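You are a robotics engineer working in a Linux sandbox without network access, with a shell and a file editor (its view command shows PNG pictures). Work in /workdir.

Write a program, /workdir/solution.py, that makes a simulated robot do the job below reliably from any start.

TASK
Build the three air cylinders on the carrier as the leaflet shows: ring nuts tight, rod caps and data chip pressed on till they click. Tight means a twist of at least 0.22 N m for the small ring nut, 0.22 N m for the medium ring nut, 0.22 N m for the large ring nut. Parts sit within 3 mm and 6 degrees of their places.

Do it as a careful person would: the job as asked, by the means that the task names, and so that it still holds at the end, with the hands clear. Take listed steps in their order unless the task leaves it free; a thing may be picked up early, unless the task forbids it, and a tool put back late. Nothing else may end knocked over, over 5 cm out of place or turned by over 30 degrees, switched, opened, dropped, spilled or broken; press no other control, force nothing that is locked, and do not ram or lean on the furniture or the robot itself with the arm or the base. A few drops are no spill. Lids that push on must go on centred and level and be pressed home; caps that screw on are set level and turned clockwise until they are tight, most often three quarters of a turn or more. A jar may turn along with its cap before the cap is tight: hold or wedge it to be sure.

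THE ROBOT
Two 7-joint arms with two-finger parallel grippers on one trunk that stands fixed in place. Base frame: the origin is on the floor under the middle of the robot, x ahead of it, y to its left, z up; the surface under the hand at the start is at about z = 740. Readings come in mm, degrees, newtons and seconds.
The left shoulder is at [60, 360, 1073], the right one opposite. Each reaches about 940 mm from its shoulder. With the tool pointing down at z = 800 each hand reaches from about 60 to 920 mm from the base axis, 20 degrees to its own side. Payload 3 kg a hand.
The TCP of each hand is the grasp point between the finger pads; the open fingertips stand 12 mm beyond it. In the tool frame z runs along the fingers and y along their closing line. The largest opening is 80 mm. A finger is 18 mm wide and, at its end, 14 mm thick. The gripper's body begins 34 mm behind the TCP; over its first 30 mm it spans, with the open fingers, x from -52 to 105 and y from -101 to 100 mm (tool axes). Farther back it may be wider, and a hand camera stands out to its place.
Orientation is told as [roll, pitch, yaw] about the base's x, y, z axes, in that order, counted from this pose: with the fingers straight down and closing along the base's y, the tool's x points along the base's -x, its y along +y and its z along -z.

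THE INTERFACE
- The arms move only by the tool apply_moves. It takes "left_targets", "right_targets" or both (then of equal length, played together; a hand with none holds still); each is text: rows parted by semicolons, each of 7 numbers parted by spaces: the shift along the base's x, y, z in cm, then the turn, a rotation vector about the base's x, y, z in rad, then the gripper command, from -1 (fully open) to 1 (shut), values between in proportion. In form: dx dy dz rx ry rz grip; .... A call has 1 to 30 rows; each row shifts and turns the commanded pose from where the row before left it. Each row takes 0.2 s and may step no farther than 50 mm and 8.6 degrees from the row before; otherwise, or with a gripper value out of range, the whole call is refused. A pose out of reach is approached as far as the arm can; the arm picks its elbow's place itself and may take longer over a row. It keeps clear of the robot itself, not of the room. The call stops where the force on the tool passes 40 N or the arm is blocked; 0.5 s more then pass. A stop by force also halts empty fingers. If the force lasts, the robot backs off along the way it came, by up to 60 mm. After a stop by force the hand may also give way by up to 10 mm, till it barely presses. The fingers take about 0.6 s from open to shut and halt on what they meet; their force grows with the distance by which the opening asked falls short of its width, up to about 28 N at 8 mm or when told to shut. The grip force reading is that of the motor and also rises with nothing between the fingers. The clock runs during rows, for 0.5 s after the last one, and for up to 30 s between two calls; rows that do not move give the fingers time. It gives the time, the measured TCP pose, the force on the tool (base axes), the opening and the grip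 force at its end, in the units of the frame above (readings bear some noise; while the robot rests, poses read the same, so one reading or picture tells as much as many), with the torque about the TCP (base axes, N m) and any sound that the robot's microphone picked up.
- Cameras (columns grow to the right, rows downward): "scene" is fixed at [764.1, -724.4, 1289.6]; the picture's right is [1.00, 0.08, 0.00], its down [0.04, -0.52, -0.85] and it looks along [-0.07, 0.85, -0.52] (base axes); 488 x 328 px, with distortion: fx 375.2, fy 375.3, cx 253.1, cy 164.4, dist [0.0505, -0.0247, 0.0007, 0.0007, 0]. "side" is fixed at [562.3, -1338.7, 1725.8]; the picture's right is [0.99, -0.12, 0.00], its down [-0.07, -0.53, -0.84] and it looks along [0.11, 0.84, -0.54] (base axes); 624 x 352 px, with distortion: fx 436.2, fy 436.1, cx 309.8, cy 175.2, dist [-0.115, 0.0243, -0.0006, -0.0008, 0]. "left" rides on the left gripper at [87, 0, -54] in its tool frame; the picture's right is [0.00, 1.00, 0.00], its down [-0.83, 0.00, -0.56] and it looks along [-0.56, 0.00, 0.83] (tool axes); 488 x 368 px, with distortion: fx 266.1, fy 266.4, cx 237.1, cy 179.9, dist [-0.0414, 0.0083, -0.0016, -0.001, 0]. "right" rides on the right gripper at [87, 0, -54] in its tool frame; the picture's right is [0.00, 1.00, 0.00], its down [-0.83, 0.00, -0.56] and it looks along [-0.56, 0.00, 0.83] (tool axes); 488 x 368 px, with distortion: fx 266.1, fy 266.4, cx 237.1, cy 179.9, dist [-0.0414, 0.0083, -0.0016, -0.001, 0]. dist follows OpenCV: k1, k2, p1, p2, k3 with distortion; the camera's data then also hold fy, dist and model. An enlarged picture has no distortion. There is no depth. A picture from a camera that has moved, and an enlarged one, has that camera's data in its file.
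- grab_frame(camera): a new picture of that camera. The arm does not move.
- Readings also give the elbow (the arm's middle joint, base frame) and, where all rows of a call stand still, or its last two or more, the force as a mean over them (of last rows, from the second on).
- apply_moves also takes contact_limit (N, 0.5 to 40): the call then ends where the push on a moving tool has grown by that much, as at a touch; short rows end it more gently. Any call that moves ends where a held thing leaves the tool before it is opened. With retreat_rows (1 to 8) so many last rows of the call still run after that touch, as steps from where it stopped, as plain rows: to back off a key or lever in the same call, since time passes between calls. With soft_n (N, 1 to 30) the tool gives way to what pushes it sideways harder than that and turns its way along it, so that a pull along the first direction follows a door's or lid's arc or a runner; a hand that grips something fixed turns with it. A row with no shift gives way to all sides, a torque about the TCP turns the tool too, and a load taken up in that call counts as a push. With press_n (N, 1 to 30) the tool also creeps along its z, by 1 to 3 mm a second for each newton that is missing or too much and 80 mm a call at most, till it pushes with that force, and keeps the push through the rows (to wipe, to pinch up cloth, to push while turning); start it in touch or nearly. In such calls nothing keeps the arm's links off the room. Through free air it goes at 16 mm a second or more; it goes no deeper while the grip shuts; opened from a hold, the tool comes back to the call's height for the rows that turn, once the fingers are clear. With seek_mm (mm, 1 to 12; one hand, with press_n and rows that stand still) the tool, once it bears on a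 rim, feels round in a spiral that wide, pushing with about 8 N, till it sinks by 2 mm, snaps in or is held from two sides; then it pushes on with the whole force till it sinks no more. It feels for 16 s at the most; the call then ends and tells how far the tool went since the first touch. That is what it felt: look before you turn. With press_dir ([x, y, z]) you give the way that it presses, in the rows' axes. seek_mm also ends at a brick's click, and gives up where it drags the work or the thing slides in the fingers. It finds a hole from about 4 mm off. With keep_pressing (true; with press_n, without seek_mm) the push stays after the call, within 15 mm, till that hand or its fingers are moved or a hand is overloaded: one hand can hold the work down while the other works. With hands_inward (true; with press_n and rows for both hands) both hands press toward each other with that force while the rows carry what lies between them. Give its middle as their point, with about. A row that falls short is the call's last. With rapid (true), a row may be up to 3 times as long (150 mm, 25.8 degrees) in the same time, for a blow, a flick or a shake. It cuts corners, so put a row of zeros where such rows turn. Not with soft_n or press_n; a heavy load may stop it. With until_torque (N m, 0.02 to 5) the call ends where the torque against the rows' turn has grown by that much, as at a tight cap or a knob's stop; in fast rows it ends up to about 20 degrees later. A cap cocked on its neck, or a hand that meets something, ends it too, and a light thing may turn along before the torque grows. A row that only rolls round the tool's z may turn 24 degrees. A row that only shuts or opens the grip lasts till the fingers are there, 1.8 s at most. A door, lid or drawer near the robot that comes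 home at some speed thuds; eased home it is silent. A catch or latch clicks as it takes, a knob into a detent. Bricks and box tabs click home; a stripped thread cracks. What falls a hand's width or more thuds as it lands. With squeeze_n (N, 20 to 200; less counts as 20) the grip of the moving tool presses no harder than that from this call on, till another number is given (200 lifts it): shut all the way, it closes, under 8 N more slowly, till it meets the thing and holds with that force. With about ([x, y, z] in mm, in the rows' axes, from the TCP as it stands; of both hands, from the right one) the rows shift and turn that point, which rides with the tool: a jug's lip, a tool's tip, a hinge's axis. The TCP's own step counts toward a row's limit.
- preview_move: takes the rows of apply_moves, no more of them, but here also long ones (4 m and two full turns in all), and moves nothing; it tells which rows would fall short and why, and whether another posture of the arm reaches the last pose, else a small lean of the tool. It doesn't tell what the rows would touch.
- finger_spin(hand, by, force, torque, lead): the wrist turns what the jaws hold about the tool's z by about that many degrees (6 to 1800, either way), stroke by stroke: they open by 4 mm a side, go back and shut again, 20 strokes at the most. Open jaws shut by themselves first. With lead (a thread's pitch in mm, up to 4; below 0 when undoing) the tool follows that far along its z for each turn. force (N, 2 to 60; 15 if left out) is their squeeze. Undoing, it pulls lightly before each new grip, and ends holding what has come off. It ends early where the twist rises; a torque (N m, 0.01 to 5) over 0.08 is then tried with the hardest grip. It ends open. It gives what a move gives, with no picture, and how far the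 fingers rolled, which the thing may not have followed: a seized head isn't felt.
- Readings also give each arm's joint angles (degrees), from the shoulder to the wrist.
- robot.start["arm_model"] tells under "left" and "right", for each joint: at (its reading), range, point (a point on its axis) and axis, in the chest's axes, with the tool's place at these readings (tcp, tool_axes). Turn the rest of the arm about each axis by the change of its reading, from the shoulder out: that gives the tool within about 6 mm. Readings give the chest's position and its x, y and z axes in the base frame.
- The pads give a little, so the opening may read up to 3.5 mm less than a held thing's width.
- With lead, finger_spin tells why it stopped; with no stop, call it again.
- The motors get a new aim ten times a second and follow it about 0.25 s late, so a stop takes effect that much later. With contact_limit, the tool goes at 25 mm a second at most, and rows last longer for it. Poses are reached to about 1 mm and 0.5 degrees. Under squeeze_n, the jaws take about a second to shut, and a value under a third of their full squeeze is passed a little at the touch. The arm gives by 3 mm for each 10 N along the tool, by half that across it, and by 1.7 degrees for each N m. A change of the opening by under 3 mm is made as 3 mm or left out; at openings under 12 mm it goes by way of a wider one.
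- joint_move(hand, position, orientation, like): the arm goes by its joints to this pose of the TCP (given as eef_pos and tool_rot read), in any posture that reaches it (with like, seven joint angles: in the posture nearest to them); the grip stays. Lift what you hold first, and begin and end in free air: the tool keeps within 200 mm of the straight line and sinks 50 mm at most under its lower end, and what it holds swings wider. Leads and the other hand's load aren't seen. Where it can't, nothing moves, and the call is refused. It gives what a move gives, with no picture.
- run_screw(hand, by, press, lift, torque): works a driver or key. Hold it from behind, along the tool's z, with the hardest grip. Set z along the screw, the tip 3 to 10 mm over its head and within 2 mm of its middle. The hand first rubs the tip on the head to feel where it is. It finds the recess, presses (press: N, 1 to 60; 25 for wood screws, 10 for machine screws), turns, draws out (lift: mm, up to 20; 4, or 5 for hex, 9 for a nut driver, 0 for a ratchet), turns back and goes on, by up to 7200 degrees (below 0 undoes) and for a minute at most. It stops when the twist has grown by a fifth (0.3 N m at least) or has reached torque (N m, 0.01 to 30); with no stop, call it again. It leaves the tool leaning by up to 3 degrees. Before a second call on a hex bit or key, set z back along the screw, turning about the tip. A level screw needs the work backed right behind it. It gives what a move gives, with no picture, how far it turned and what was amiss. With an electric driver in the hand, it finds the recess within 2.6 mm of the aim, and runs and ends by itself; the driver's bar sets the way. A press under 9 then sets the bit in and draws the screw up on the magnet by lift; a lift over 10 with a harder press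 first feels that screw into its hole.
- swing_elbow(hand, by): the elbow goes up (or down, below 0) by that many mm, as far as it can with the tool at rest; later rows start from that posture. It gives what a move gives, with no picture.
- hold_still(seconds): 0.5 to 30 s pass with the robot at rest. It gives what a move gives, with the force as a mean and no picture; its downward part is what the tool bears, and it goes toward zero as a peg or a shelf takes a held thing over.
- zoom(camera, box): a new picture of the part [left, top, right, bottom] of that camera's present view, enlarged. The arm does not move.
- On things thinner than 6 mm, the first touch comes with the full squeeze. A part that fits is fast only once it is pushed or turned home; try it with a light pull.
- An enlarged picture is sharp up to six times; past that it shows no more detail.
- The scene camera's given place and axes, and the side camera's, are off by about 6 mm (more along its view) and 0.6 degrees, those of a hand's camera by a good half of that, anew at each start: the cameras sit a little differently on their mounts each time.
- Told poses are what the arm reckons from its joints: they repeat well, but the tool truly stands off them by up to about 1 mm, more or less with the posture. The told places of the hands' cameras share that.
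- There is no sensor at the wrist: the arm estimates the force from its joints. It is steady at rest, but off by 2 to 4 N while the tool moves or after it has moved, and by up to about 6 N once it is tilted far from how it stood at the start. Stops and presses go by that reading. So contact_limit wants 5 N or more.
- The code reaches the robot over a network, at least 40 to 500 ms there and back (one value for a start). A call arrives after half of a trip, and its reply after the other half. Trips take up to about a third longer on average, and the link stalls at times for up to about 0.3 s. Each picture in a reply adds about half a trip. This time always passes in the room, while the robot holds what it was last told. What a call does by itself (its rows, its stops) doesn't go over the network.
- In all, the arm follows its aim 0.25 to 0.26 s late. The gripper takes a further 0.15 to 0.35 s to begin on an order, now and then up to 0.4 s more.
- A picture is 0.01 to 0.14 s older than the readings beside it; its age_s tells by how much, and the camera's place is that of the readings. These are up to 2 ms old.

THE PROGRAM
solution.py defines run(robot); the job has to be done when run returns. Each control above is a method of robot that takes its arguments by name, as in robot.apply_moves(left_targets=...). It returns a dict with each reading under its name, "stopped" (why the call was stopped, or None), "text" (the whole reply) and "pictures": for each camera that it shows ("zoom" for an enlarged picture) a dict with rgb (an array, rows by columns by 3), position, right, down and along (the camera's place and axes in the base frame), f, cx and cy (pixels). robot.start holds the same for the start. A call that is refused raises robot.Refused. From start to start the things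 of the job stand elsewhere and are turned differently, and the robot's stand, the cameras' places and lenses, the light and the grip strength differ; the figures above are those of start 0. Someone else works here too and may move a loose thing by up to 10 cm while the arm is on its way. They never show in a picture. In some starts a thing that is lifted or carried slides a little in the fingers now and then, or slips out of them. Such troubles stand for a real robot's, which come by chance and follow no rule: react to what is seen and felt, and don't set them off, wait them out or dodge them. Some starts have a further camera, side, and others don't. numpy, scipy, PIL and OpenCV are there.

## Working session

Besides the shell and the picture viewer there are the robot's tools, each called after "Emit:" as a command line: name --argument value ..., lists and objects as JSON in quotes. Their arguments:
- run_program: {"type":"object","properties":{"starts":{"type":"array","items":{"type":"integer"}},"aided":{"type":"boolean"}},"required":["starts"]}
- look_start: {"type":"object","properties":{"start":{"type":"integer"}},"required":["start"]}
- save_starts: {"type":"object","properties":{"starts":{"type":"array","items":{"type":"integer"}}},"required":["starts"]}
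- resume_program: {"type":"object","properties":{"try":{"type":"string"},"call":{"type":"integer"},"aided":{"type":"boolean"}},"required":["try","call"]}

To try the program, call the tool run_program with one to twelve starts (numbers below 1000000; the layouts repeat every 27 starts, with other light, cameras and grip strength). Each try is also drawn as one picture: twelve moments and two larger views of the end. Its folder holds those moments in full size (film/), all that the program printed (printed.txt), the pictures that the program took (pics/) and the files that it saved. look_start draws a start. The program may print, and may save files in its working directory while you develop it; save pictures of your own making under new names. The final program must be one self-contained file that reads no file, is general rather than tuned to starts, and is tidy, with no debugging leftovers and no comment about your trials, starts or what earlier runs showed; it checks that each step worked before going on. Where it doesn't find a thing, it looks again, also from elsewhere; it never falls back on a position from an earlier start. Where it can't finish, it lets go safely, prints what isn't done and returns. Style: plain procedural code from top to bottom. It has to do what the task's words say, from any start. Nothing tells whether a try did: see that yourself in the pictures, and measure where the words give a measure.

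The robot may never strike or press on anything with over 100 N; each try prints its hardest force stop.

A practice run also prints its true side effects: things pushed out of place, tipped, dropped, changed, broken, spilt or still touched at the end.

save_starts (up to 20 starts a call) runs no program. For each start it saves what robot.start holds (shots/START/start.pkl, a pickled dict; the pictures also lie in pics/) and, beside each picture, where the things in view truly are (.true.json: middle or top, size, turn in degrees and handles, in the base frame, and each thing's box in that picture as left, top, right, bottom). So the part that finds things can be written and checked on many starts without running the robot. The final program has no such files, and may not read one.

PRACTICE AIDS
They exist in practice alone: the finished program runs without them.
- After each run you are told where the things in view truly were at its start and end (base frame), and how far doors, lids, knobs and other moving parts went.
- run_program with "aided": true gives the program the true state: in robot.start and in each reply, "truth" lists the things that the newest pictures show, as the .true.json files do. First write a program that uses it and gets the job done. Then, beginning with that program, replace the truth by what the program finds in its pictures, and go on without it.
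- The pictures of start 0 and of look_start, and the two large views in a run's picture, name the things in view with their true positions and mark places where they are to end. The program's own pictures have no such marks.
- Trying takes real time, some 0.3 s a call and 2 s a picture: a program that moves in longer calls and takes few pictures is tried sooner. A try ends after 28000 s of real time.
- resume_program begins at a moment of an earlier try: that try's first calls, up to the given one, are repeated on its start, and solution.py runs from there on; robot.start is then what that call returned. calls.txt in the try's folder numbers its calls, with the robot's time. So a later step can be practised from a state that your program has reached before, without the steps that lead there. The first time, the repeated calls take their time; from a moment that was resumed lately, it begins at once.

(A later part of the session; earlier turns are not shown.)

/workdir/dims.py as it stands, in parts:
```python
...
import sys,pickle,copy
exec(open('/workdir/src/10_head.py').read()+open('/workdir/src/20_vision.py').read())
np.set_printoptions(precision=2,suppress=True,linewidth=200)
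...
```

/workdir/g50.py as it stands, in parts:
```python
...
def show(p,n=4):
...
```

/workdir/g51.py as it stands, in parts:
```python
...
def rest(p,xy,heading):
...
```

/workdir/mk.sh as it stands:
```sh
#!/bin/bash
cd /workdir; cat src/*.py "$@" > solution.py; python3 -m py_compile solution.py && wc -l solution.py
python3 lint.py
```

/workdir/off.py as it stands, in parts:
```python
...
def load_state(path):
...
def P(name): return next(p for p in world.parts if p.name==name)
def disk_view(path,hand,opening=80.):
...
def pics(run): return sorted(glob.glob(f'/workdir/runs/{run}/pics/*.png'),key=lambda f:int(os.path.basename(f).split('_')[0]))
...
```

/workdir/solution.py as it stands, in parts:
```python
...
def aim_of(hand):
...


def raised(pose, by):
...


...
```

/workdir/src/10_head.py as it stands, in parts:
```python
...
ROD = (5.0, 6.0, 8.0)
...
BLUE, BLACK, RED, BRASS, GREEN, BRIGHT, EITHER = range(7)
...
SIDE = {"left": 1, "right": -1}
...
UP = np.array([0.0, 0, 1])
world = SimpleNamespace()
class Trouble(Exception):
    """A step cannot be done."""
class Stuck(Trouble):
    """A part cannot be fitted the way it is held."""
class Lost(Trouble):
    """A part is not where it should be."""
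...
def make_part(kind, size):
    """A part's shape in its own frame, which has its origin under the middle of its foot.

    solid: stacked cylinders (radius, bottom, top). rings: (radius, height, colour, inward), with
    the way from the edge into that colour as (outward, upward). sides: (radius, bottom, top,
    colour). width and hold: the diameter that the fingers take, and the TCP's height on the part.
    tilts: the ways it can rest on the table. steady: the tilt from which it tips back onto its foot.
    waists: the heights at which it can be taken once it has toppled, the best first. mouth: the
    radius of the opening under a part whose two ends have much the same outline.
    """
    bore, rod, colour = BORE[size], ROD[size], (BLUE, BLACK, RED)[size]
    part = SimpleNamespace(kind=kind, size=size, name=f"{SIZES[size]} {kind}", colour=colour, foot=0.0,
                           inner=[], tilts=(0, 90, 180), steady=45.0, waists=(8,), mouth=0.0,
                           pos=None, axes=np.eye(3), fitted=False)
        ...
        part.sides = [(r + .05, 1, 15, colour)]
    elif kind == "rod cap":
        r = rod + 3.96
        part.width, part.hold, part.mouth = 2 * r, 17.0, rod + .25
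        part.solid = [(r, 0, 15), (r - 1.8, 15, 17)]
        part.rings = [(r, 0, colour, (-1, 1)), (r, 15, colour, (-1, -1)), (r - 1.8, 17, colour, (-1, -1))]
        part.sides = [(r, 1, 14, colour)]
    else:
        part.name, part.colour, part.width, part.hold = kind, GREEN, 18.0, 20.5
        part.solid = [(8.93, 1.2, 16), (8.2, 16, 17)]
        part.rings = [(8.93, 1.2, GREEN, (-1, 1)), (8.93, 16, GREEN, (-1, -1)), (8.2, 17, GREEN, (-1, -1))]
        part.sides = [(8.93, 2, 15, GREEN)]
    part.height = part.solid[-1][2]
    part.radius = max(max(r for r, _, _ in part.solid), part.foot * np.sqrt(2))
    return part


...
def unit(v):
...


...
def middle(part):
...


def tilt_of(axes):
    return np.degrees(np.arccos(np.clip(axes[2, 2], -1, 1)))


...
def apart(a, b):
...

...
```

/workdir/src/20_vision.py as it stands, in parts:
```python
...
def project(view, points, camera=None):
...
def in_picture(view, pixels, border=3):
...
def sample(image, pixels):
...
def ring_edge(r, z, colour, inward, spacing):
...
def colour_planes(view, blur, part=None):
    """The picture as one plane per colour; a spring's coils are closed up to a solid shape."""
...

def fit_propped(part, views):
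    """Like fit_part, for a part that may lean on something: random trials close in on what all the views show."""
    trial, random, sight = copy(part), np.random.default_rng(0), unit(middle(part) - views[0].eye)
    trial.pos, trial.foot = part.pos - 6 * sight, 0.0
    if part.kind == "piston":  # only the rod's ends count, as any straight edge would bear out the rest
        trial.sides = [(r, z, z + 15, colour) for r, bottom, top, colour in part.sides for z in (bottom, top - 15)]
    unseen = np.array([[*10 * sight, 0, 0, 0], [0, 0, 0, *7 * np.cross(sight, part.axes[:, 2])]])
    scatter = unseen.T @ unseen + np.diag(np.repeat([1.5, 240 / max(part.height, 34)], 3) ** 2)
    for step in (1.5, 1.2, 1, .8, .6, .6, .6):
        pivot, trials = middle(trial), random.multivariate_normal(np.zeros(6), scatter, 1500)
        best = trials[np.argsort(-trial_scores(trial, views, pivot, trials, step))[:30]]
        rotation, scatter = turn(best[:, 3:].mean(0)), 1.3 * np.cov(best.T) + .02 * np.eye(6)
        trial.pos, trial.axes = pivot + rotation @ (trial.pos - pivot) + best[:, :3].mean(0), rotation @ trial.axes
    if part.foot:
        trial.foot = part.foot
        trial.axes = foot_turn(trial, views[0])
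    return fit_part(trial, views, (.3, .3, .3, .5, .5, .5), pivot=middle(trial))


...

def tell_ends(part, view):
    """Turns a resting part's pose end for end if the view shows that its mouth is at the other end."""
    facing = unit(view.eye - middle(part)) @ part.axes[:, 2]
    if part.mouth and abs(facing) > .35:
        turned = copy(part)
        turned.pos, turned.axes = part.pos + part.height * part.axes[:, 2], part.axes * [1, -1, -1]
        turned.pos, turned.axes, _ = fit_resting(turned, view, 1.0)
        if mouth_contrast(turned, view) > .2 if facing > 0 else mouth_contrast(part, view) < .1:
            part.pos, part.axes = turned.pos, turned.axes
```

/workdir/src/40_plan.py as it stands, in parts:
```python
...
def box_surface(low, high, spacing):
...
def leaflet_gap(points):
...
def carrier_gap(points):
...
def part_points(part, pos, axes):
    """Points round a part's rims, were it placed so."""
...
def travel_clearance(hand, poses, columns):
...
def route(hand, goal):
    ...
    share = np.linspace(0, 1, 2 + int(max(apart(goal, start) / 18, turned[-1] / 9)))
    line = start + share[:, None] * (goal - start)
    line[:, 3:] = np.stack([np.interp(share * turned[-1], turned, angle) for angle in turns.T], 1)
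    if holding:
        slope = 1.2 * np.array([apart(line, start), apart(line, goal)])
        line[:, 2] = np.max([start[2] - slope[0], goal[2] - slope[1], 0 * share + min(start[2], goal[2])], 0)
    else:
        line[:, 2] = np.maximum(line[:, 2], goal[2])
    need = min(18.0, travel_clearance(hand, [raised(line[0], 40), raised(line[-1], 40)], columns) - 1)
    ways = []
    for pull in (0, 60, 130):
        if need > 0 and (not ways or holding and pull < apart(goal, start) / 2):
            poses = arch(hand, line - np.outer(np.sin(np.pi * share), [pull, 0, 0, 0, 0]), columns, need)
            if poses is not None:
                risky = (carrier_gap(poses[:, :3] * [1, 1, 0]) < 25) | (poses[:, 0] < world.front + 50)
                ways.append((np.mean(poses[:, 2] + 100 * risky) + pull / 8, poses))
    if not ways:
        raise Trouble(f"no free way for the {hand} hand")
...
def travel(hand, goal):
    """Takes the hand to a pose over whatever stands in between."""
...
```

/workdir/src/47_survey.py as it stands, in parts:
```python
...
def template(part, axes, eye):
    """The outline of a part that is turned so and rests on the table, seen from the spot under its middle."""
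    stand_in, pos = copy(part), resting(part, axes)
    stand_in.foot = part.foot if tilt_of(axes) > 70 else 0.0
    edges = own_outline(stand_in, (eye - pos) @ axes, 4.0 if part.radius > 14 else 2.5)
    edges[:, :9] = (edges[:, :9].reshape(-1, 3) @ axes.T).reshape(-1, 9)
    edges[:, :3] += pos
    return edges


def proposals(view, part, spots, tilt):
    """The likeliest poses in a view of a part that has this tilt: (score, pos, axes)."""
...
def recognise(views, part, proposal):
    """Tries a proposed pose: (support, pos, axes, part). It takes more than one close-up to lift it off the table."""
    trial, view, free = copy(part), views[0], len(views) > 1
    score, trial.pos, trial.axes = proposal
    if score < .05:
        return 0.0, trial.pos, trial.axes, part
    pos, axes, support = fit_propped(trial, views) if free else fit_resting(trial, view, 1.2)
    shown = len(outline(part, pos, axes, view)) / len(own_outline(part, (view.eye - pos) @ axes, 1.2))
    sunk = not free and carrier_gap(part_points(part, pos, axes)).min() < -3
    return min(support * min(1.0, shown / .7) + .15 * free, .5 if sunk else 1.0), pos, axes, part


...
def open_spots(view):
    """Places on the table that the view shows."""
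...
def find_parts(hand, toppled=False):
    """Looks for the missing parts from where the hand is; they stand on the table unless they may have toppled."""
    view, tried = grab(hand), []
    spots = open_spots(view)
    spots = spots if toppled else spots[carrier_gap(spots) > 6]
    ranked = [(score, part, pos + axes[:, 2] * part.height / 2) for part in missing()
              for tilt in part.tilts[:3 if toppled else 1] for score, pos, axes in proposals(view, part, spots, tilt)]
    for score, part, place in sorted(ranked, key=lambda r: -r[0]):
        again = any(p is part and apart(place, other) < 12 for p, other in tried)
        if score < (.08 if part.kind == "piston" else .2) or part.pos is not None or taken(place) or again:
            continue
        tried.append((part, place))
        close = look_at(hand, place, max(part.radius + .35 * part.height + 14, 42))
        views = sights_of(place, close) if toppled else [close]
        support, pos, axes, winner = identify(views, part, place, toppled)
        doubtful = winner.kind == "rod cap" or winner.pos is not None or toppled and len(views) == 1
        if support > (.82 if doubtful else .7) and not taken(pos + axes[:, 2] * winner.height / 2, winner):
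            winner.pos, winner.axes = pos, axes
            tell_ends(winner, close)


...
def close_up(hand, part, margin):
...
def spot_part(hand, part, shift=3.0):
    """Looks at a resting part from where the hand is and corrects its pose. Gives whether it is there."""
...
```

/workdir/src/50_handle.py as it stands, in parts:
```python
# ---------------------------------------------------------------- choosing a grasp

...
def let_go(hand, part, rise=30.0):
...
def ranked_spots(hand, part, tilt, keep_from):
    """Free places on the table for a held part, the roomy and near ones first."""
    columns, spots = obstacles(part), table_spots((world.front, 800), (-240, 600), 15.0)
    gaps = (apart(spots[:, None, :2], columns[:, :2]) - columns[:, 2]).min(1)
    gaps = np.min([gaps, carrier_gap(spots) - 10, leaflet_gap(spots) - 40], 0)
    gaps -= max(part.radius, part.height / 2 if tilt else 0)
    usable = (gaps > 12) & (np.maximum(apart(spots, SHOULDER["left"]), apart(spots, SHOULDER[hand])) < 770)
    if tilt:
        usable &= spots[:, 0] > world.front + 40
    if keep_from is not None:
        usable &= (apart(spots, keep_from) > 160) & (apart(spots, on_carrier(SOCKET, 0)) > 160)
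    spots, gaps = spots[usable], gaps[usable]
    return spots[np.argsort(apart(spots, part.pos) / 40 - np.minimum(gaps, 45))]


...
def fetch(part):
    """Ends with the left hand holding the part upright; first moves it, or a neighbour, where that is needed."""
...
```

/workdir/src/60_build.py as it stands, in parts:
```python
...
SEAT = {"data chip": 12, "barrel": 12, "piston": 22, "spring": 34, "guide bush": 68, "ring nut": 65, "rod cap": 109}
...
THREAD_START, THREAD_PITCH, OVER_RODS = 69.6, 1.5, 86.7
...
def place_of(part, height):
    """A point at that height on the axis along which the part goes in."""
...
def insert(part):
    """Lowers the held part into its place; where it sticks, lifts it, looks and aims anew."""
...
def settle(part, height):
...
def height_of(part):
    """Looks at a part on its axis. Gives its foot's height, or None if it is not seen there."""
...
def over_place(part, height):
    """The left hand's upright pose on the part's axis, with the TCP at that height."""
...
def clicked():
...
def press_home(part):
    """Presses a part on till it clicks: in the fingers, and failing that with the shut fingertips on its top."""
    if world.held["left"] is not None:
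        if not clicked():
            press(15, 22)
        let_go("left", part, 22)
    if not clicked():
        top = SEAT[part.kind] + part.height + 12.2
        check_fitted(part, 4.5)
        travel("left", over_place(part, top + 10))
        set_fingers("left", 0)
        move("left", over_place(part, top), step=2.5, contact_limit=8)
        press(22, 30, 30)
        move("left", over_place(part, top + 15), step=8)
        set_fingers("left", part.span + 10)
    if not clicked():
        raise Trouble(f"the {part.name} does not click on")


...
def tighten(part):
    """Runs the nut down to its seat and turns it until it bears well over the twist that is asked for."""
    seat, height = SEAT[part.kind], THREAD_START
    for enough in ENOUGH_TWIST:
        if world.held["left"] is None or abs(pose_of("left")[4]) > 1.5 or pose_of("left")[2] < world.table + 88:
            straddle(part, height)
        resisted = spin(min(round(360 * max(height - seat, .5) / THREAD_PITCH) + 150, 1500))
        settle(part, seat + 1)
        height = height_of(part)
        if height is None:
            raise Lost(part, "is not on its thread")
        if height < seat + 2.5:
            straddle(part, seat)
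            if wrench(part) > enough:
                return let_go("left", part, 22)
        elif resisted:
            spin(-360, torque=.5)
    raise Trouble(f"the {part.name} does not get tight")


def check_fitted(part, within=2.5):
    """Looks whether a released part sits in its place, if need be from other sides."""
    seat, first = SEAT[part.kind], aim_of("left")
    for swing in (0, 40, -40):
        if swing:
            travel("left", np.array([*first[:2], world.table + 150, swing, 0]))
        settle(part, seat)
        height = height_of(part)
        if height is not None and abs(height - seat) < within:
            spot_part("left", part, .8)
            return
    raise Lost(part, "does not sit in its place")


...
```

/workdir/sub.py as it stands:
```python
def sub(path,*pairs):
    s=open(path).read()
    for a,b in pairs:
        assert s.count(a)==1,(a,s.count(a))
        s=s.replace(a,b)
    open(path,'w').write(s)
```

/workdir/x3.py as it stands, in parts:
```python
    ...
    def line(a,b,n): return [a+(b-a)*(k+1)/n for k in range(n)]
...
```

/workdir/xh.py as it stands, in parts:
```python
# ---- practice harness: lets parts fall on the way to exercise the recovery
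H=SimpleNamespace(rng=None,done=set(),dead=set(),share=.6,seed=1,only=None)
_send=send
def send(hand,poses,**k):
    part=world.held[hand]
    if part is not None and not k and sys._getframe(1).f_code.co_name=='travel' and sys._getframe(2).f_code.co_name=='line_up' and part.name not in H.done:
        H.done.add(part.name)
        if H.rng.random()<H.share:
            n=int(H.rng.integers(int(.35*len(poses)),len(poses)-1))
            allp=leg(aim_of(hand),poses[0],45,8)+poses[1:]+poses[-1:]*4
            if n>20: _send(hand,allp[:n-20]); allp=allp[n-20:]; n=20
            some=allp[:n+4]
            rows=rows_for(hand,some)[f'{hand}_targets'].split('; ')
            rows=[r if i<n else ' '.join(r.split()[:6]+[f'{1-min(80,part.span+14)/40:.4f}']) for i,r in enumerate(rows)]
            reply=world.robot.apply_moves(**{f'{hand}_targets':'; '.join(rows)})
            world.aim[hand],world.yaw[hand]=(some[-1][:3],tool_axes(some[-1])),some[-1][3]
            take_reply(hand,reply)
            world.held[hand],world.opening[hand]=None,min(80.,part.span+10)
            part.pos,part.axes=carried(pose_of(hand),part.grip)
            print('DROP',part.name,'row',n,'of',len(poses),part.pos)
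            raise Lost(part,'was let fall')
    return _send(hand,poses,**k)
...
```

```bash
cd /workdir && awk '/DROP medium piston/{f=1} f{print} /FAIL medium piston/{exit}' runs/040_start9/log.txt | cut -c1-170; cat bench.py
```

```text
DROP medium piston row 13 of 19 [766.84 160.11 840.32]
the medium piston was let fall; looking for it
!!! LOST medium piston [766.84 160.11 840.32] [281] t=495.1 [768.1 159.9 928.5   0.1  -0.2] F=[-2.4, -1.6, -0.1] M=[0.22, -0.32, 0.19] j=[22, 43, -9, 77, 7, 61, 12] w=26.
== state lost281 at call 281
   T {'name': 'medium piston', 'centre': [820.0, 196.0, 758.0], 'size': [31.0, 31.0, 96.0], 'yaw': -36.0, 'tilt': 105, 'foot_top_z': [729.0, 787.0]}
   ident [286] medium piston at [702. 152. 751.] -> medium piston 0.35 [703.36 153.55 751.28] tilt 97
   ident [287] medium piston at [702. 178. 751.] -> medium piston 0.24 [714.97 197.32 787.92] tilt 0
   ident [288] medium piston at [702. 128. 751.] -> medium piston 0.27 [687.54 110.2  787.92] tilt 0
   ident [289] medium piston at [902.  82. 788.] -> medium piston 0.55 [900.4   70.74 787.92] tilt 0
   ident [290] medium piston at [960. 298. 788.] -> medium piston 0.52 [954.47 289.91 751.28] tilt 97
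   ident [293] medium piston at [922. 152. 751.] -> medium piston 0.56 [921.59 155.95 751.28] tilt 97
   ident [294] medium piston at [935. 205. 751.] -> medium piston 0.63 [938.86 219.05 751.28] tilt 97
   ident [295] medium piston at [930. 180. 751.] -> medium piston 0.55 [921.65 156.18 751.28] tilt 97
   ident [296] medium piston at [965. 310. 788.] -> medium piston 0.54 [959.76 308.6  751.28] tilt 97
   ident [297] medium piston at [975. 345. 788.] -> medium piston 0.57 [967.73 337.57 751.28] tilt 97
   ident [298] medium piston at [978. 378. 788.] -> medium piston 0.52 [978.36 376.17 751.28] tilt 97
   ident [301] medium piston at [702.  50. 751.] -> medium piston 0.50 [712.93  50.41 751.28] tilt 97
   ident [302] medium piston at [908. 100. 751.] -> medium piston 0.30 [906.22 101.34 751.28] tilt 97
   ident [303] medium piston at [930. 180. 751.] -> medium piston 0.45 [903.76 189.16 784.53] tilt 129
   ident [304] medium piston at [975. 345. 788.] -> medium piston 0.48 [971.87 333.13 777.74] tilt 43
   ident [305] medium piston at [960. 312. 788.] -> medium piston 0.44 [938.72 306.05 788.7 ] tilt 151
   ident [306] medium piston at [695.  85. 788.] -> medium piston 0.47 [712.85  65.14 751.28] tilt 97
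   ident [309] medium piston at [732. 295. 751.] -> medium piston 0.48 [730.55 295.04 751.28] tilt 97
   ident [310] medium piston at [930. 182. 751.] -> medium piston 0.53 [934.59 197.14 751.28] tilt 97
   ident [311] medium piston at [925. 160. 751.] -> medium piston 0.50 [924.06 167.16 751.28] tilt 97
   ident [312] medium piston at [778. 278. 788.] -> medium piston 0.37 [759.31 296.28 751.28] tilt 97
   ident [313] medium piston at [975. 365. 788.] -> medium piston 0.49 [977.77 384.41 751.28] tilt 97
   ident [314] medium piston at [988. 395. 788.] -> medium piston 0.48 [978.73 388.01 751.28] tilt 97
   ident [317] medium piston at [938. 210. 751.] -> medium piston 0.51 [937.56 216.97 751.28] tilt 97
   ident [318] medium piston at [820. 192. 751.] -> medium piston 0.50 [818.69 192.31 751.28] tilt 97
   ident [319] medium piston at [740. 295. 751.] -> medium piston 0.51 [737.27 294.75 751.28] tilt 97
   ident [320] medium piston at [948. 258. 788.] -> medium piston 0.71 [970.42 245.6  775.8 ] tilt 45
!! LOOKED ROUND [766.84 160.11 840.32]
!!! FOUND medium piston [970.42 245.6  775.8 ] [ 0.68 -0.19  0.71]
   fit 75 medium piston (held) sup=0.51 pos=[938.78 252.98 743.08] d=[ 0.91 -1.66  1.39] tilt=[39.56 -8.75] yaw=-19.3
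   fit 76 medium piston sup=0.51 pos=[938.79 252.97 743.24] d=[ 0.   -0.01  0.16] tilt=[39.56 -8.75] yaw=-19.3
!! LOOKED ROUND [937.88 254.64 741.69]
stopped: FAIL medium piston neither hand can get at the medium piston
exec(open('off.py').read())
import re
CASES=[('028_start21',330),('031_start15',80),('031_start15',230),('031_start18',179),('031_start20',138),('031_start26',None),('028_start22',157),('031_start25',165),('031_start3',None)]
def cases(runs):
    for run in runs:
        L=open(f'runs/{run}/log.txt').read().splitlines()
        for i,l in enumerate(L):
            if l.startswith('!!! LOST'):
                name=l[9:].split(' [')[0]; call=int(re.search(r'\] \[(\d+)\]',l)[1])
                T=[eval(m[5:]) for m in L[i+1:i+12] if m.startswith("   T {'name': '"+name)]
                end=next((int(m[1]) for x in L[i+1:] if (m:=re.search(r'\[(\d+)\] t=',x)) ),call+150)
                if T: yield run,call,end,name,np.array(T[0]['centre']),T[0]['tilt']
def test(run,call,end,name,c,tilt,state=None,limit=4):
    load_state(state or f'{run}/state_lost{call}.pkl'); p=P(name); p.pos=None; p.fitted=False; world.close_ups=[]; world.held={h:None for h in SIDE}
    hand='left'; out=[]; eyes=[]
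    for f in pics(run):
        n=int(os.path.basename(f).split('_')[0])
        if not call<n<=end: continue
        if f.endswith(('left.png','right.png')): hand=os.path.basename(f)[:-4].split('_')[1]; continue
        if not f.endswith('zoom.png'): continue
        v=disk_view(f,hand)
        if v.tcp[2]<world.table+250 or not in_picture(v,project(v,c),120) or any(np.linalg.norm(v.eye-e)<5 for e in eyes): continue
        if pixels_per_mm(v,c)*p.height>340: continue
        eyes.append(v.eye); ray=c-v.eye; place=v.eye+ray*(world.table+(p.height/2 if tilt<45 else p.radius*.7)-v.eye[2])/ray[2]
        t0=time.process_time(); views=sights_of(place,v); s,pos,axes,w=identify(views,p,place,True)
        out.append(f'{n}/{len(views)}: {s:.2f} e{np.linalg.norm(pos+axes[:,2]*w.height/2-c):.1f} t{tilt_of(axes):.0f} {"" if w is p else w.name} ({time.process_time()-t0:.0f}s)')
        if len(out)>=limit: break
    print(run,call,name,c,tilt,'::',' | '.join(out),flush=True)
if __name__=='__main__':
    if len(sys.argv)>1:
        for case in cases([os.path.basename(d) for a in sys.argv[1:] for d in sorted(glob.glob(f'runs/{a}*'))]): test(*case)
    else:
        test('037_start50',190,300,'small piston',np.array([709.1,168.3,758.3]),84,'038_start50/state_large_barrel.pkl')
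        for case in cases(['028_start21','028_start22','031_start15','031_start18','031_start20','031_start25','031_start26','031_start3']):
            if 3<case[5]<177 or case[4][2]>775 and 'piston' not in case[3]: test(*case)
```

```bash
cd /workdir && cat > bench5.py <<'EOF'
exec(open('off.py').read())
import re
from multiprocessing import Pool
CASES=[('040_start9',281,'medium piston',[820,196,758]),('040_start7',376,'medium piston',[817,188,758]),('040_start7',226,'small piston',[581,142,749]),('040_start9',221,'small piston',[607,203,749]),
('040_start9',332,'large piston',[634,141,755]),('040_start6',178,'medium piston',[629,179,751]),('040_start12',563,'medium piston',[722,173,800]),('031_start18',179,'small piston',[726,108,761]),('031_start20',355,'small piston',[569,-25,749]),
('028_start22',157,'small piston',[574,66,749]),('031_start25',165,'small piston',[602,160,749]),('031_start3',285,'medium piston',[666,298,751]),('037_start50',170,'small piston',[709.1,168.3,758.3]),('040_start5',384,'large piston',[605,212,788])]
_t=template
def thin(keep):
    def t(part,axes,eye):
        q=copy(part)
        if keep and part.kind=='piston': q.sides=[(r,z,z+keep,c) for r,b,top,c in part.sides for z in (b,top-keep)]
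        return _t(q,axes,eye)
    return t
def job(case):
    global template
    run,call,name,c=case; c=np.array(c,float)
    st=f'{run}/state_lost{call}.pkl' if run!='037_start50' else '038_start50/state_large_barrel.pkl'
    if not os.path.exists('runs/'+st): return f'{run} nostate '+' '.join(glob.glob(f'runs/{run}/state_lost*'))
    load_state(st); p=P(name); p.pos=None; p.fitted=False; world.held={h:None for h in SIDE}
    rows={0:[],15:[],25:[]}; k=0
    for f in pics(run):
        n=int(os.path.basename(f).split('_')[0])
        if not call-3<n<call+110 or not f.endswith(('left.png','right.png')): continue
        v=disk_view(f,os.path.basename(f)[:-4].split('_')[1])
        if v.tcp[2]<world.table+250 or not in_picture(v,project(v,c),30): continue
        if run.startswith('040') and k and n>call+45: break
        spots=open_spots(v); k+=1
        for keep in rows:
            template=thin(keep)
            R=sorted([(s,pos+axes[:,2]*p.height/2) for tilt in p.tilts for s,pos,axes in proposals(v,p,spots,tilt)],key=lambda r:-r[0])
            hit=[(i,s) for i,(s,m) in enumerate(R) if apart(m,c)<24]
            rows[keep].append(f'{hit[0][0]}:{hit[0][1]:.2f}/{R[1 if hit[0][0]==0 else 0][0]:.2f}' if hit else f'-/{R[0][0]:.2f}')
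        if k>=4: break
    return f'{run} {call} {name}\n'+'\n'.join(f'   {keep:2d} '+' '.join(r) for keep,r in rows.items())
with Pool(4) as pool:
    for r in pool.imap(job,CASES): print(r,flush=True)
EOF
nproc; OMP_NUM_THREADS=1 python3 bench5.py
```

```text
2
040_start9 281 medium piston
    0 -/0.41
   15 5:0.21/0.32
   25 5:0.22/0.34
040_start7 376 medium piston
    0 -/0.46
   15 -/0.42
   25 -/0.43
040_start7 226 small piston
    0 -/0.33
   15 1:0.31/0.34
   25 0:0.30/0.29
040_start9 221 small piston
    0 3:0.28/0.48
   15 3:0.27/0.40
   25 3:0.28/0.39
040_start9 332 large piston
    0 -/0.30 -/0.45
   15 -/0.32 -/0.40
   25 -/0.28 -/0.42
040_start6 178 medium piston
    0 0:0.45/0.35 0:0.53/0.31
   15 0:0.41/0.33 0:0.49/0.30
   25 0:0.42/0.32 0:0.51/0.29
040_start12 563 medium piston
    0 -/0.42 -/0.38 -/0.26 -/0.33
   15 -/0.42 -/0.28 -/0.23 -/0.34
   25 -/0.42 -/0.31 -/0.23 4:0.28/0.32
031_start18 179 small piston
    0 -/0.43 0:0.40/0.34 0:0.48/0.37 0:0.48/0.43
   15 -/0.39 0:0.35/0.27 0:0.36/0.25 0:0.41/0.30
   25 -/0.41 0:0.36/0.29 0:0.41/0.29 0:0.45/0.36
031_start20 355 small piston
    0 -/0.45 -/0.46 1:0.31/0.45 1:0.31/0.49
   15 -/0.41 -/0.41 -/0.38 -/0.43
   25 -/0.43 -/0.44 2:0.26/0.42 3:0.27/0.46
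028_start22 157 small piston
    0 0:0.48/0.34
   15 0:0.43/0.31
   25 0:0.45/0.30
031_start25 165 small piston
    0 -/0.58 0:0.54/0.38 -/0.46
   15 -/0.61 0:0.51/0.37 -/0.40
   25 -/0.61 0:0.53/0.33 -/0.43
031_start3 285 medium piston
    0 1:0.38/0.57 0:0.39/0.36 1:0.36/0.38 0:0.41/0.35
   15 1:0.32/0.58 0:0.34/0.26 0:0.40/0.33 2:0.37/0.38
   25 1:0.36/0.58 0:0.35/0.30 0:0.39/0.33 0:0.37/0.34
037_start50 170 small piston
    0 0:0.57/0.41 0:0.42/0.32 0:0.51/0.44 0:0.56/0.44
   15 0:0.44/0.31 0:0.36/0.27 0:0.41/0.35 0:0.47/0.41
   25 0:0.51/0.33 0:0.39/0.26 0:0.47/0.38 0:0.52/0.40
040_start5 384 large piston
    0 0:0.55/0.33
   15 0:0.55/0.28
   25 0:0.56/0.32
```

```bash
cd /workdir && awk '/DROP large barrel/{f=1} f{print} /LOST large barrel.*433/{exit}' runs/040_start12/log.txt | grep -v "ident\|   T " | cut -c1-330; awk '/DROP medium piston/{f=1} f{print} /FAIL medium piston/{exit}' runs/040_start7/log.txt | grep -v "ident\|   T " | cut -c1-260
```

```text
DROP large barrel row 4 of 13 [752.9   38.45 779.69]
the large barrel was let fall; looking for it
!!! LOST large barrel [752.9   38.45 779.69] [393] t=883.6 [753.6  38.4 836.7 -21.1  -0.3] F=[0.4, -0.6, -1.4] M=[0.12, 0.16, -0.03] j=[19, 57, 9, 66, -9, 58, 8] w=62.3 gf=0.1  [393] t=883.6 [ 471.1 -500.4 1020.1   -0.1    0. ] F=[-0.4, -0.7, 0.8] M=[-0.06, 0.2, -0.04] j=[7, -18, -25, 144, -9, 52, -12] w=49.7 gf=0.1 
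== state lost393 at call 393
   fit 95 small piston sup=0.88 pos=[642.78  31.57 740.14] d=[-0.58 -0.36  0.  ] tilt=[-0.  0.] yaw=-130.8
   fit 96 small ring nut sup=0.97 pos=[ 773.64 -109.03  740.14] d=[-0.31  0.56  0.  ] tilt=[ 0. -0.] yaw=-175.9
   fit 97 small ring nut sup=0.61 pos=[ 773.88 -109.2   756.14] d=[ 0.24 -0.17  0.  ] tilt=[0. 0.] yaw=-175.9
!! LOOKED ROUND [752.9   38.45 779.69]
!!! FOUND large barrel [732.53 -23.21 776.25] [-0.03 -0.25  0.97]
   fit 98 large barrel (held) sup=0.82 pos=[733.4  -14.76 746.47] d=[-0.21  0.6   0.2 ] tilt=[ -2.07 -14.74] yaw=-97.7
   fit 99 large barrel (held) sup=0.90 pos=[734.18 -15.3  746.3 ] d=[-0.36 -0.38 -0.17] tilt=[ -1.57 -14.16] yaw=-97.5
   fit 100 large barrel (held) sup=0.91 pos=[734.62 -14.93 761.21] d=[ 0.04 -0.03  0.01] tilt=[ -1.63 -14.16] yaw=-97.6
PICKED right large barrel room 17 at 57.0 [0 0 0] False [82.13  0.  ] [-13.76   0.07  53.27] [ 0.25 -0.   -0.97] [417] t=937.8 [733.  -28.5 814.5  82.1  -0.1] F=[0.5, -0.1, 0.0] M=[-0.01, 0.09, -0.19] j=[26, 55, 0, 72, 0, 53, -56] w=47.6 gf=28.6 
SPOT right large barrel 0 (array([560.61, -15.  , 740.14]), np.float64(74.57304096717611)) left 0
   fit 101 large barrel (held) sup=0.93 pos=[561.73 -15.78 754.95] d=[-0.06  0.01 -0.04] tilt=[ 0.19 -0.27] yaw=-105.2
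LETGO right tilt 0 wound -40 bend 51 [423] t=951.5 [561.5  -16.2  825.1   74.38 -14.3 ] F=[0.1, 0.0, 1.6] M=[-0.1, 0.17, -0.12] j=[40, 36, -4, 104, -8, 52, -32] w=57.6 gf=0.0 
SET right large barrel [561.91 -16.1  740.14]
   fit 102 large barrel sup=0.85 pos=[561.18 -16.59 740.14] d=[-0.74 -0.49 -0.  ] tilt=[ 0. -0.] yaw=-105.2
   fit 103 large barrel sup=0.90 pos=[561.23 -16.6  740.14] d=[ 0.05 -0.01 -0.  ] tilt=[-0. -0.] yaw=-105.0
   fit 104 large barrel sup=0.87 pos=[561.48 -17.04 740.14] d=[ 0.35 -0.17 -0.  ] tilt=[-0. -0.] yaw=-105.0
   fit 105 large barrel sup=0.92 pos=[561.49 -17.02 740.14] d=[ 0.01  0.02 -0.  ] tilt=[-0. -0.] yaw=-105.1
   fit 106 large barrel (held) sup=0.93 pos=[561.43 -16.5  754.93] d=[ 0.11  0.16 -0.11] tilt=[-0.11 -0.28] yaw=-104.9
PICKED left large barrel room 30 at 57.0 [0 0 0] False [-19.35   0.  ] [ 0.27  0.16 56.57] [-0. -0. -1.] [432] t=972.4 [561.5 -16.8 811.5 -19.5   0.1] F=[-0.5, -0.1, -2.8] M=[0.12, 0.18, -0.1] j=[22, 36, 16, 109, -16, 36, 28] w=47.3 gf=29.1 
!  [433] stopped in row 5 (left hand): the held thing left the tool; the commanded pose is now the measured one []
the large barrel slipped out of the fingers; looking for it
!!! LOST large barrel [565.72 -14.6  831.43] [433] t=975.3 [566.1 -14.9 888.  -19.1  -0.2] F=[0.3, 0.7, 0.5] M=[0.0, 0.11, -0.17] j=[20, 28, 18, 109, -12, 45, 25] w=27.4 gf=0.0 stopped in row 5 (left hand): the held thing left the tool; the commanded pose is now the measured one [433] t=975.3 [ 469.2 -499.5 1020.4    0.4   -0.3]
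DROP medium piston row 13 of 17 [766.02 161.19 826.37]
the medium piston was let fall; looking for it
!!! LOST medium piston [766.02 161.19 826.37] [376] t=842.0 [766.3 161.6 914.5   0.5  -0.1] F=[-0.9, 0.7, 0.2] M=[-0.09, -0.16, 0.05] j=[32, 45, -22, 78, 17, 60, 7] w=26.4 gf=0.1  [376] t=842.0 [ 470.5 -500.4 1020.3   -0.2    0.1] F=[0.7, -1.1, -0.1] M=[0.3, 0
== state lost376 at call 376
!! LOOKED ROUND [766.02 161.19 826.37]
!!! FOUND medium piston [816.08 189.62 759.43] [ 0.9  -0.36 -0.26]
   fit 84 medium piston (held) sup=0.60 pos=[773.06 206.69 771.85] d=[ 0.02 -0.17 -0.02] tilt=[ 51.34 -20.61] yaw=130.5
!! LOOKED ROUND [773.04 206.85 771.87]
   fit 85 medium piston (held) sup=0.63 pos=[773.16 205.98 771.87] d=[ 0.1  -0.71  0.02] tilt=[ 51.3  -20.51] yaw=130.9
!! [400] moved medium piston [817. 188. 758.] -> [816. 192. 758.] {'size': [31.0, 31.0, 96.0], 'yaw': -99.0, 'tilt': 106, 'foot_top_z': [729.0, 788.0]}
   fit 86 medium piston (held) sup=0.63 pos=[770.36 200.55 771.46] d=[-0.17  2.29 -0.86] tilt=[54.37 -9.32] yaw=134.5
   fit 87 medium piston (held) sup=0.36 pos=[768.94 194.48 782.77] d=[ 0.   -0.49 -0.88] tilt=[54.97 -8.67] yaw=131.9
   fit 88 medium piston (held) sup=0.43 pos=[774.03 193.61 780.3 ] d=[ 5.09 -1.37 -3.35] tilt=[55.04 -8.66] yaw=131.1
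PICKED left medium piston room 3 at 60 [0 0 2] False [-6.87  0.  ] [53.72  1.69 -7.18] [-0.97 -0.04  0.24] [403] t=906.2 [827.2 185.6 773.3  -6.8   0.2] F=[1.3, 0.3, -0.1] M=[0.09, 0.05, -0.13] j=[21, 71, -16, 50, 16, 60, 0] w=10.8 gf=43.0 
SPOT left medium piston 96.59766509913503 None left 56
stopped: FAIL medium piston there is no room to set the medium piston down
```

```bash
cd /workdir && rm -rf bak/src_v4c && cp -r src bak/src_v4c && cat > tmp/e1.py <<'EOF'
from sub import sub
sub('src/10_head.py',
("""    colour). width and hold: the diameter""","""    colour). width and hold: the diameter"""),
("""def tilt_of(axes):""",'''def end_for_end(part):
    """The pose of a part that fills the same room the other way round: (pos, axes)."""
    return part.pos + (part.solid[0][1] + part.height) * part.axes[:, 2], part.axes * [1, -1, -1]


def tilt_of(axes):'''),
("""        part.name, part.colour, part.width, part.hold = kind, GREEN, 18.0, 20.5
""","""        part.name, part.colour, part.width, part.hold, part.tilts = kind, GREEN, 18.0, 20.5, (0, 90)
"""))
sub('src/20_vision.py',
("""def fit_propped(part, views):
    \"\"\"Like fit_part, for a part that may lean on something: random trials close in on what all the views show.\"\"\"
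    trial, random, sight = copy(part), np.random.default_rng(0), unit(middle(part) - views[0].eye)
    trial.pos, trial.foot = part.pos - 6 * sight, 0.0
    if part.kind == "piston":  # only the rod's ends count, as any straight edge would bear out the rest
        trial.sides = [(r, z, z + 15, colour) for r, bottom, top, colour in part.sides for z in (bottom, top - 15)]
""",'''def telling_sides(part):
    """The part's sides, but only the ends of a piston's rod: any straight edge would bear out the rest."""
    if part.kind != "piston":
        return part.sides
    return [(r, z, z + 18, colour) for r, bottom, top, colour in part.sides for z in (bottom, top - 18)]


def fit_propped(part, views):
    """Like fit_part, for a part that may lean on something: random trials close in on what all the views show."""
    trial, random, sight = copy(part), np.random.default_rng(0), unit(middle(part) - views[0].eye)
    trial.pos, trial.foot, trial.sides = part.pos - 6 * sight, 0.0, telling_sides(part)
'''),
("""        turned.pos, turned.axes = part.pos + part.height * part.axes[:, 2], part.axes * [1, -1, -1]
""","""        turned.pos, turned.axes = end_for_end(part)
"""),
("""def tell_ends(part, view):""",'''def coil_contrast(part, view):
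    """How much brighter than its surroundings a spring's top coil shows on both sides of the rod."""
    plane, coil = colour_planes(view, .8)[..., BRIGHT] + 6, ring_edge(part.width / 2 - .8, 33.2, EITHER, (1, 0), .7)
    coil = coil[np.abs(coil[:, :3] @ view.axes[0]) > ROD[part.size] + 1]
    places = part.pos + box_surface([-2, -2, 0], [2, 2, 0], .4)[:, None]
    inside, on, outside = (sample(plane, project(view, places + coil[:, :3] + by * coil[:, 6:9]))
                           for by in (-1.2, 0, 1.2))
    return np.median(np.log(on / np.maximum(inside, outside)), 1).max()


def tell_ends(part, view):'''))
sub('src/40_plan.py',
("""    need = min(18.0, travel_clearance(hand, [raised(line[0], 40), raised(line[-1], 40)], columns) - 1)
""","""    rooms = (travel_clearance(hand, [raised(line[0], by), raised(line[-1], by)], columns) for by in (40, 120))
    need = min(18.0, next((room - 1 for room in rooms if room > 2), 0.0))
"""))
sub('src/47_survey.py',
("""    stand_in.foot = part.foot if tilt_of(axes) > 70 else 0.0
""","""    stand_in.foot = part.foot if tilt_of(axes) > 70 else 0.0
    stand_in.sides = telling_sides(part) if tilt_of(axes) > 70 else part.sides
"""),
("""    sunk = not free and carrier_gap(part_points(part, pos, axes)).min() < -3
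""","""    points = part_points(part, pos, axes)
    sunk = leaflet_gap(points).min() < -8 or not free and carrier_gap(points).min() < -3
"""),
("""            winner.pos, winner.axes = pos, axes
            tell_ends(winner, close)
""","""            before, winner.pos, winner.axes = winner.axes[:, 2], pos, axes
            if winner.kind in ("spring", "data chip") and axes[:, 2] @ (before + .3 * UP) < 0:  # both ends look alike
                winner.pos, winner.axes = end_for_end(winner)
            tell_ends(winner, close)
"""))
sub('src/50_handle.py',
("""    \"\"\"Free places on the table for a held part, the roomy and near ones first.\"\"\"""",
"""    \"\"\"Free places on the table for a held part; first those that are roomy, near and away from its edge.\"\"\""""),
("""    return spots[np.argsort(apart(spots, part.pos) / 40 - np.minimum(gaps, 45))]
""","""    inward = np.minimum(spots[:, 0] - world.front, 60)
    return spots[np.argsort(apart(spots, part.pos) / 40 - np.minimum(gaps, 45) - inward / 8)]
"""))
s=open('src/60_build.py').read()
a=s.index('def check_fitted'); b=s.index('# ------',a) if '# ------' in s[a:] else len(s)
s=s[:a]+'''def in_place(part, proud):
    """Looks whether a part sits in its place, or at most that much above it."""
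    expected = SEAT[part.kind] + proud / 2
    settle(part, expected)
    if part.kind == "spring":
        return coil_contrast(part, close_up("left", part, 6)) > .13
    height = height_of(part)
    if height is None or abs(height - expected) > 2.5 + proud / 2:
        return False
    settle(part, SEAT[part.kind])
    spot_part("left", part, .8)
    return True


def check_fitted(part, proud=0.0):
    """Makes sure of a released part's place, if need be from other sides."""
    above = over_place(part, max(aim_of("left")[2] - world.table, 150))
    for swing in (0, 40, -40):
        if swing:
            travel("left", above + [0, 0, 0, swing, 0])
        if in_place(part, proud):
            return
    raise Lost(part, "does not sit in its place")


def fit_in(part):
    """Takes a part from the table and fits it; one that slips out over its place may have fallen into it."""
    fetch(part)
    world.heard = []
    try:
        insert(part)
    except Lost:
        if apart(part.pos, place_of(part, 0)) > 20:
            raise
        let_go("left", part, 22)
        check_fitted(part, 4 * (part.kind in ("ring nut", "data chip", "rod cap")))
    if part.kind == "ring nut":
        tighten(part)
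    elif part.kind in ("data chip", "rod cap"):
        press_home(part)
    elif world.held["left"] is not None:
        let_go("left", part, 40 if part.kind == "spring" else 22)
    check_fitted(part)


'''+s[b:]
open('src/60_build.py','w').write(s)
sub('src/60_build.py',
("        check_fitted(part, 4.5)\n","        check_fitted(part, 4)\n"),
("""    if not clicked():
        raise Trouble(f"the {part.name} does not click on")""","""    if not clicked() and part.kind == "data chip":
        (part.pos, part.axes), part.fitted = end_for_end(part), False
        raise Stuck("the data chip does not click on this way up")
    if not clicked():
        raise Trouble(f"the {part.name} does not click on")"""))
EOF
python3 tmp/e1.py; ./mk.sh; cp bak/solution_v4.py solution.py; tail -5 src/60_build.py; cat lint.py
```

```text
1894 solution.py
unused: []
long lines: []
world attrs never set: set()
    elif world.held["left"] is not None:
        let_go("left", part, 40 if part.kind == "spring" else 22)
    check_fitted(part)


import symtable,builtins,re,ast
src=open('/workdir/solution.py').read()
top=symtable.symtable(src,'s','exec')
defined={s.get_name() for s in top.get_symbols() if s.is_assigned() or s.is_imported() or s.is_namespace()}
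used=set()
def walk(t):
    for s in t.get_symbols():
        if s.is_referenced() and (s.is_global() or t is top):
            used.add(s.get_name())
            if s.get_name() not in defined and not hasattr(builtins,s.get_name()): print('UNDEFINED',s.get_name(),'in',t.get_name())
    for c in t.get_children(): walk(c)
walk(top)
if 'development only' not in src:
    print('unused:',sorted(defined-used-{'run'}))
    print('long lines:',[i+1 for i,l in enumerate(src.splitlines()) if len(l)>120])
sets=set(re.findall(r'world\.(\w+)',' '.join(ast.unparse(t) for n in ast.walk(ast.parse(src)) if isinstance(n,ast.Assign) for t in n.targets)))
print('world attrs never set:',set(re.findall(r'world\.(\w+)',src))-sets)
```

```bash
cd /workdir && cat > tmp/e2.py <<'EOF'
from sub import sub
sub('src/60_build.py',
("""        check_fitted(part, 4 * (part.kind in ("ring nut", "data chip", "rod cap")))
""",""),
("""    seat, height = SEAT[part.kind], THREAD_START
""","""    seat, height = SEAT[part.kind], THREAD_START
    if world.held["left"] is None:
        check_fitted(part, 4)
"""))
sub('xh.py',
("n=int(H.rng.integers(int(.35*len(poses)),len(poses)-1))","n=int(H.rng.integers(int(.35*len(poses)),len(poses)-1)) if H.rng.random()>H.end else len(poses)-int(H.rng.integers(0,3))"),
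("share=.6,seed=1,","share=.7,end=.6,seed=2,"))
EOF
python3 tmp/e2.py; (OMP_NUM_THREADS=1 python3 bench.py > tmp/b1.txt 2>&1 &) ; OMP_NUM_THREADS=1 python3 bench4.py a; OMP_NUM_THREADS=1 python3 bench4.py b; sleep 5; cat tmp/b1.txt
```

```text
037_start50 212/2:0.76,h0.63,e0 218/2:0.77,h0.52,e4 222/3:0.70,h0.60,e1 223/3:0.82,h0.66,e0 234/2:0.59,h0.58,e86 268/3:0.75,h0.54,e0 270/3:0.64,h0.46,e1 272/3:0.72,h0.51,e3 288/3:0.80,h0.62,e0 290/3:0.81,h0.64,e0
039_start50 
028_start22 
031_start25 
031_start3 
031_start20 425/1:0.83,h0.68,e1
031_start18 
035_start18 
037_start50 190 small piston [709.1 168.3 758.3] 84 :: 202/1: 0.44 e9.8 t95  (0s) | 212/2: 0.87 e0.3 t84  (3s) | 222/3: 0.83 e0.0 t84  (5s) | 259/1: 0.50 e10.3 t95  (0s)
028_start21 330 large guide bush [780. 305. 757.] 23 :: 380/1: 0.33 e5.1 t130  (0s) | 389/2: 1.00 e1.6 t23  (1s) | 396/3: 0.89 e1.7 t23  (1s) | 403/3: 1.00 e2.2 t24  (1s)
028_start22 157 small piston [574.  66. 751.] 92 :: 
031_start15 80 small barrel [801. 286. 783.] 0 :: 107/1: 0.33 e34.9 t91  (1s) | 114/2: 0.74 e3.2 t1  (5s) | 122/3: 0.88 e2.7 t0  (3s) | 133/3: 0.66 e1.6 t1  (6s)
031_start15 230 large barrel [677.  52. 777.] 16 :: 278/1: 0.40 e7.4 t0  (1s) | 286/2: 0.85 e1.5 t17  (6s) | 293/3: 0.84 e1.2 t16  (7s) | 323/1: 0.40 e7.6 t0  (1s)
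031_start18 179 small piston [726. 108. 761.] 95 :: 273/1: 0.50 e15.6 t95  (0s)
031_start20 138 medium barrel [703.  -4. 768.] 74 :: 177/1: 0.47 e8.4 t91  (1s) | 189/2: 0.99 e2.1 t74  (3s) | 196/3: 0.97 e0.6 t74  (3s) | 218/3: 0.91 e1.5 t74  (3s)
031_start20 244 large barrel [802. -58. 764.] 91 :: 246/1: 0.25 e29.2 t91  (0s) | 308/1: 0.65 e2.1 t91  (1s)
031_start20 355 small piston [569. -25. 749.] 95 :: 425/1: 0.82 e1.2 t95  (0s)
031_start25 165 small piston [603. 161. 752.] 90 :: 
031_start25 331 large spring [682. -22. 752.] 90 :: 
031_start25 628 small rod cap [ 572. -201.  749.] 90 :: 
031_start25 670 small rod cap [658. 102. 749.] 90 :: 
031_start26 80 small barrel [849. 294. 757.] 91 :: 
031_start26 108 medium barrel [675.  55. 776.] 18 :: 137/1: 0.42 e18.8 t91  (1s) | 146/2: 0.91 e2.1 t20  (3s) | 153/3: 0.83 e1.0 t18  (6s) | 181/1: 0.35 e18.5 t91  (1s)
031_start3 198 large barrel [746. -62. 764.] 91 :: 
031_start3 285 medium piston [666. 298. 751.] 97 :: 
031_start3 296 medium piston [666. 298. 751.] 97 :: 320/1: 0.40 e13.0 t98 large piston (1s) | 336/1: 0.46 e3.2 t97  (1s)
031_start3 476 large spring [694. -26. 752.] 90 :: 
031_start3 533 small guide bush [653. 314. 753.] 116 :: 
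```

```bash
cd /workdir && ./mk.sh dev.py xd.py xh.py
```

```text
2057 solution.py
world attrs never set: set()
```

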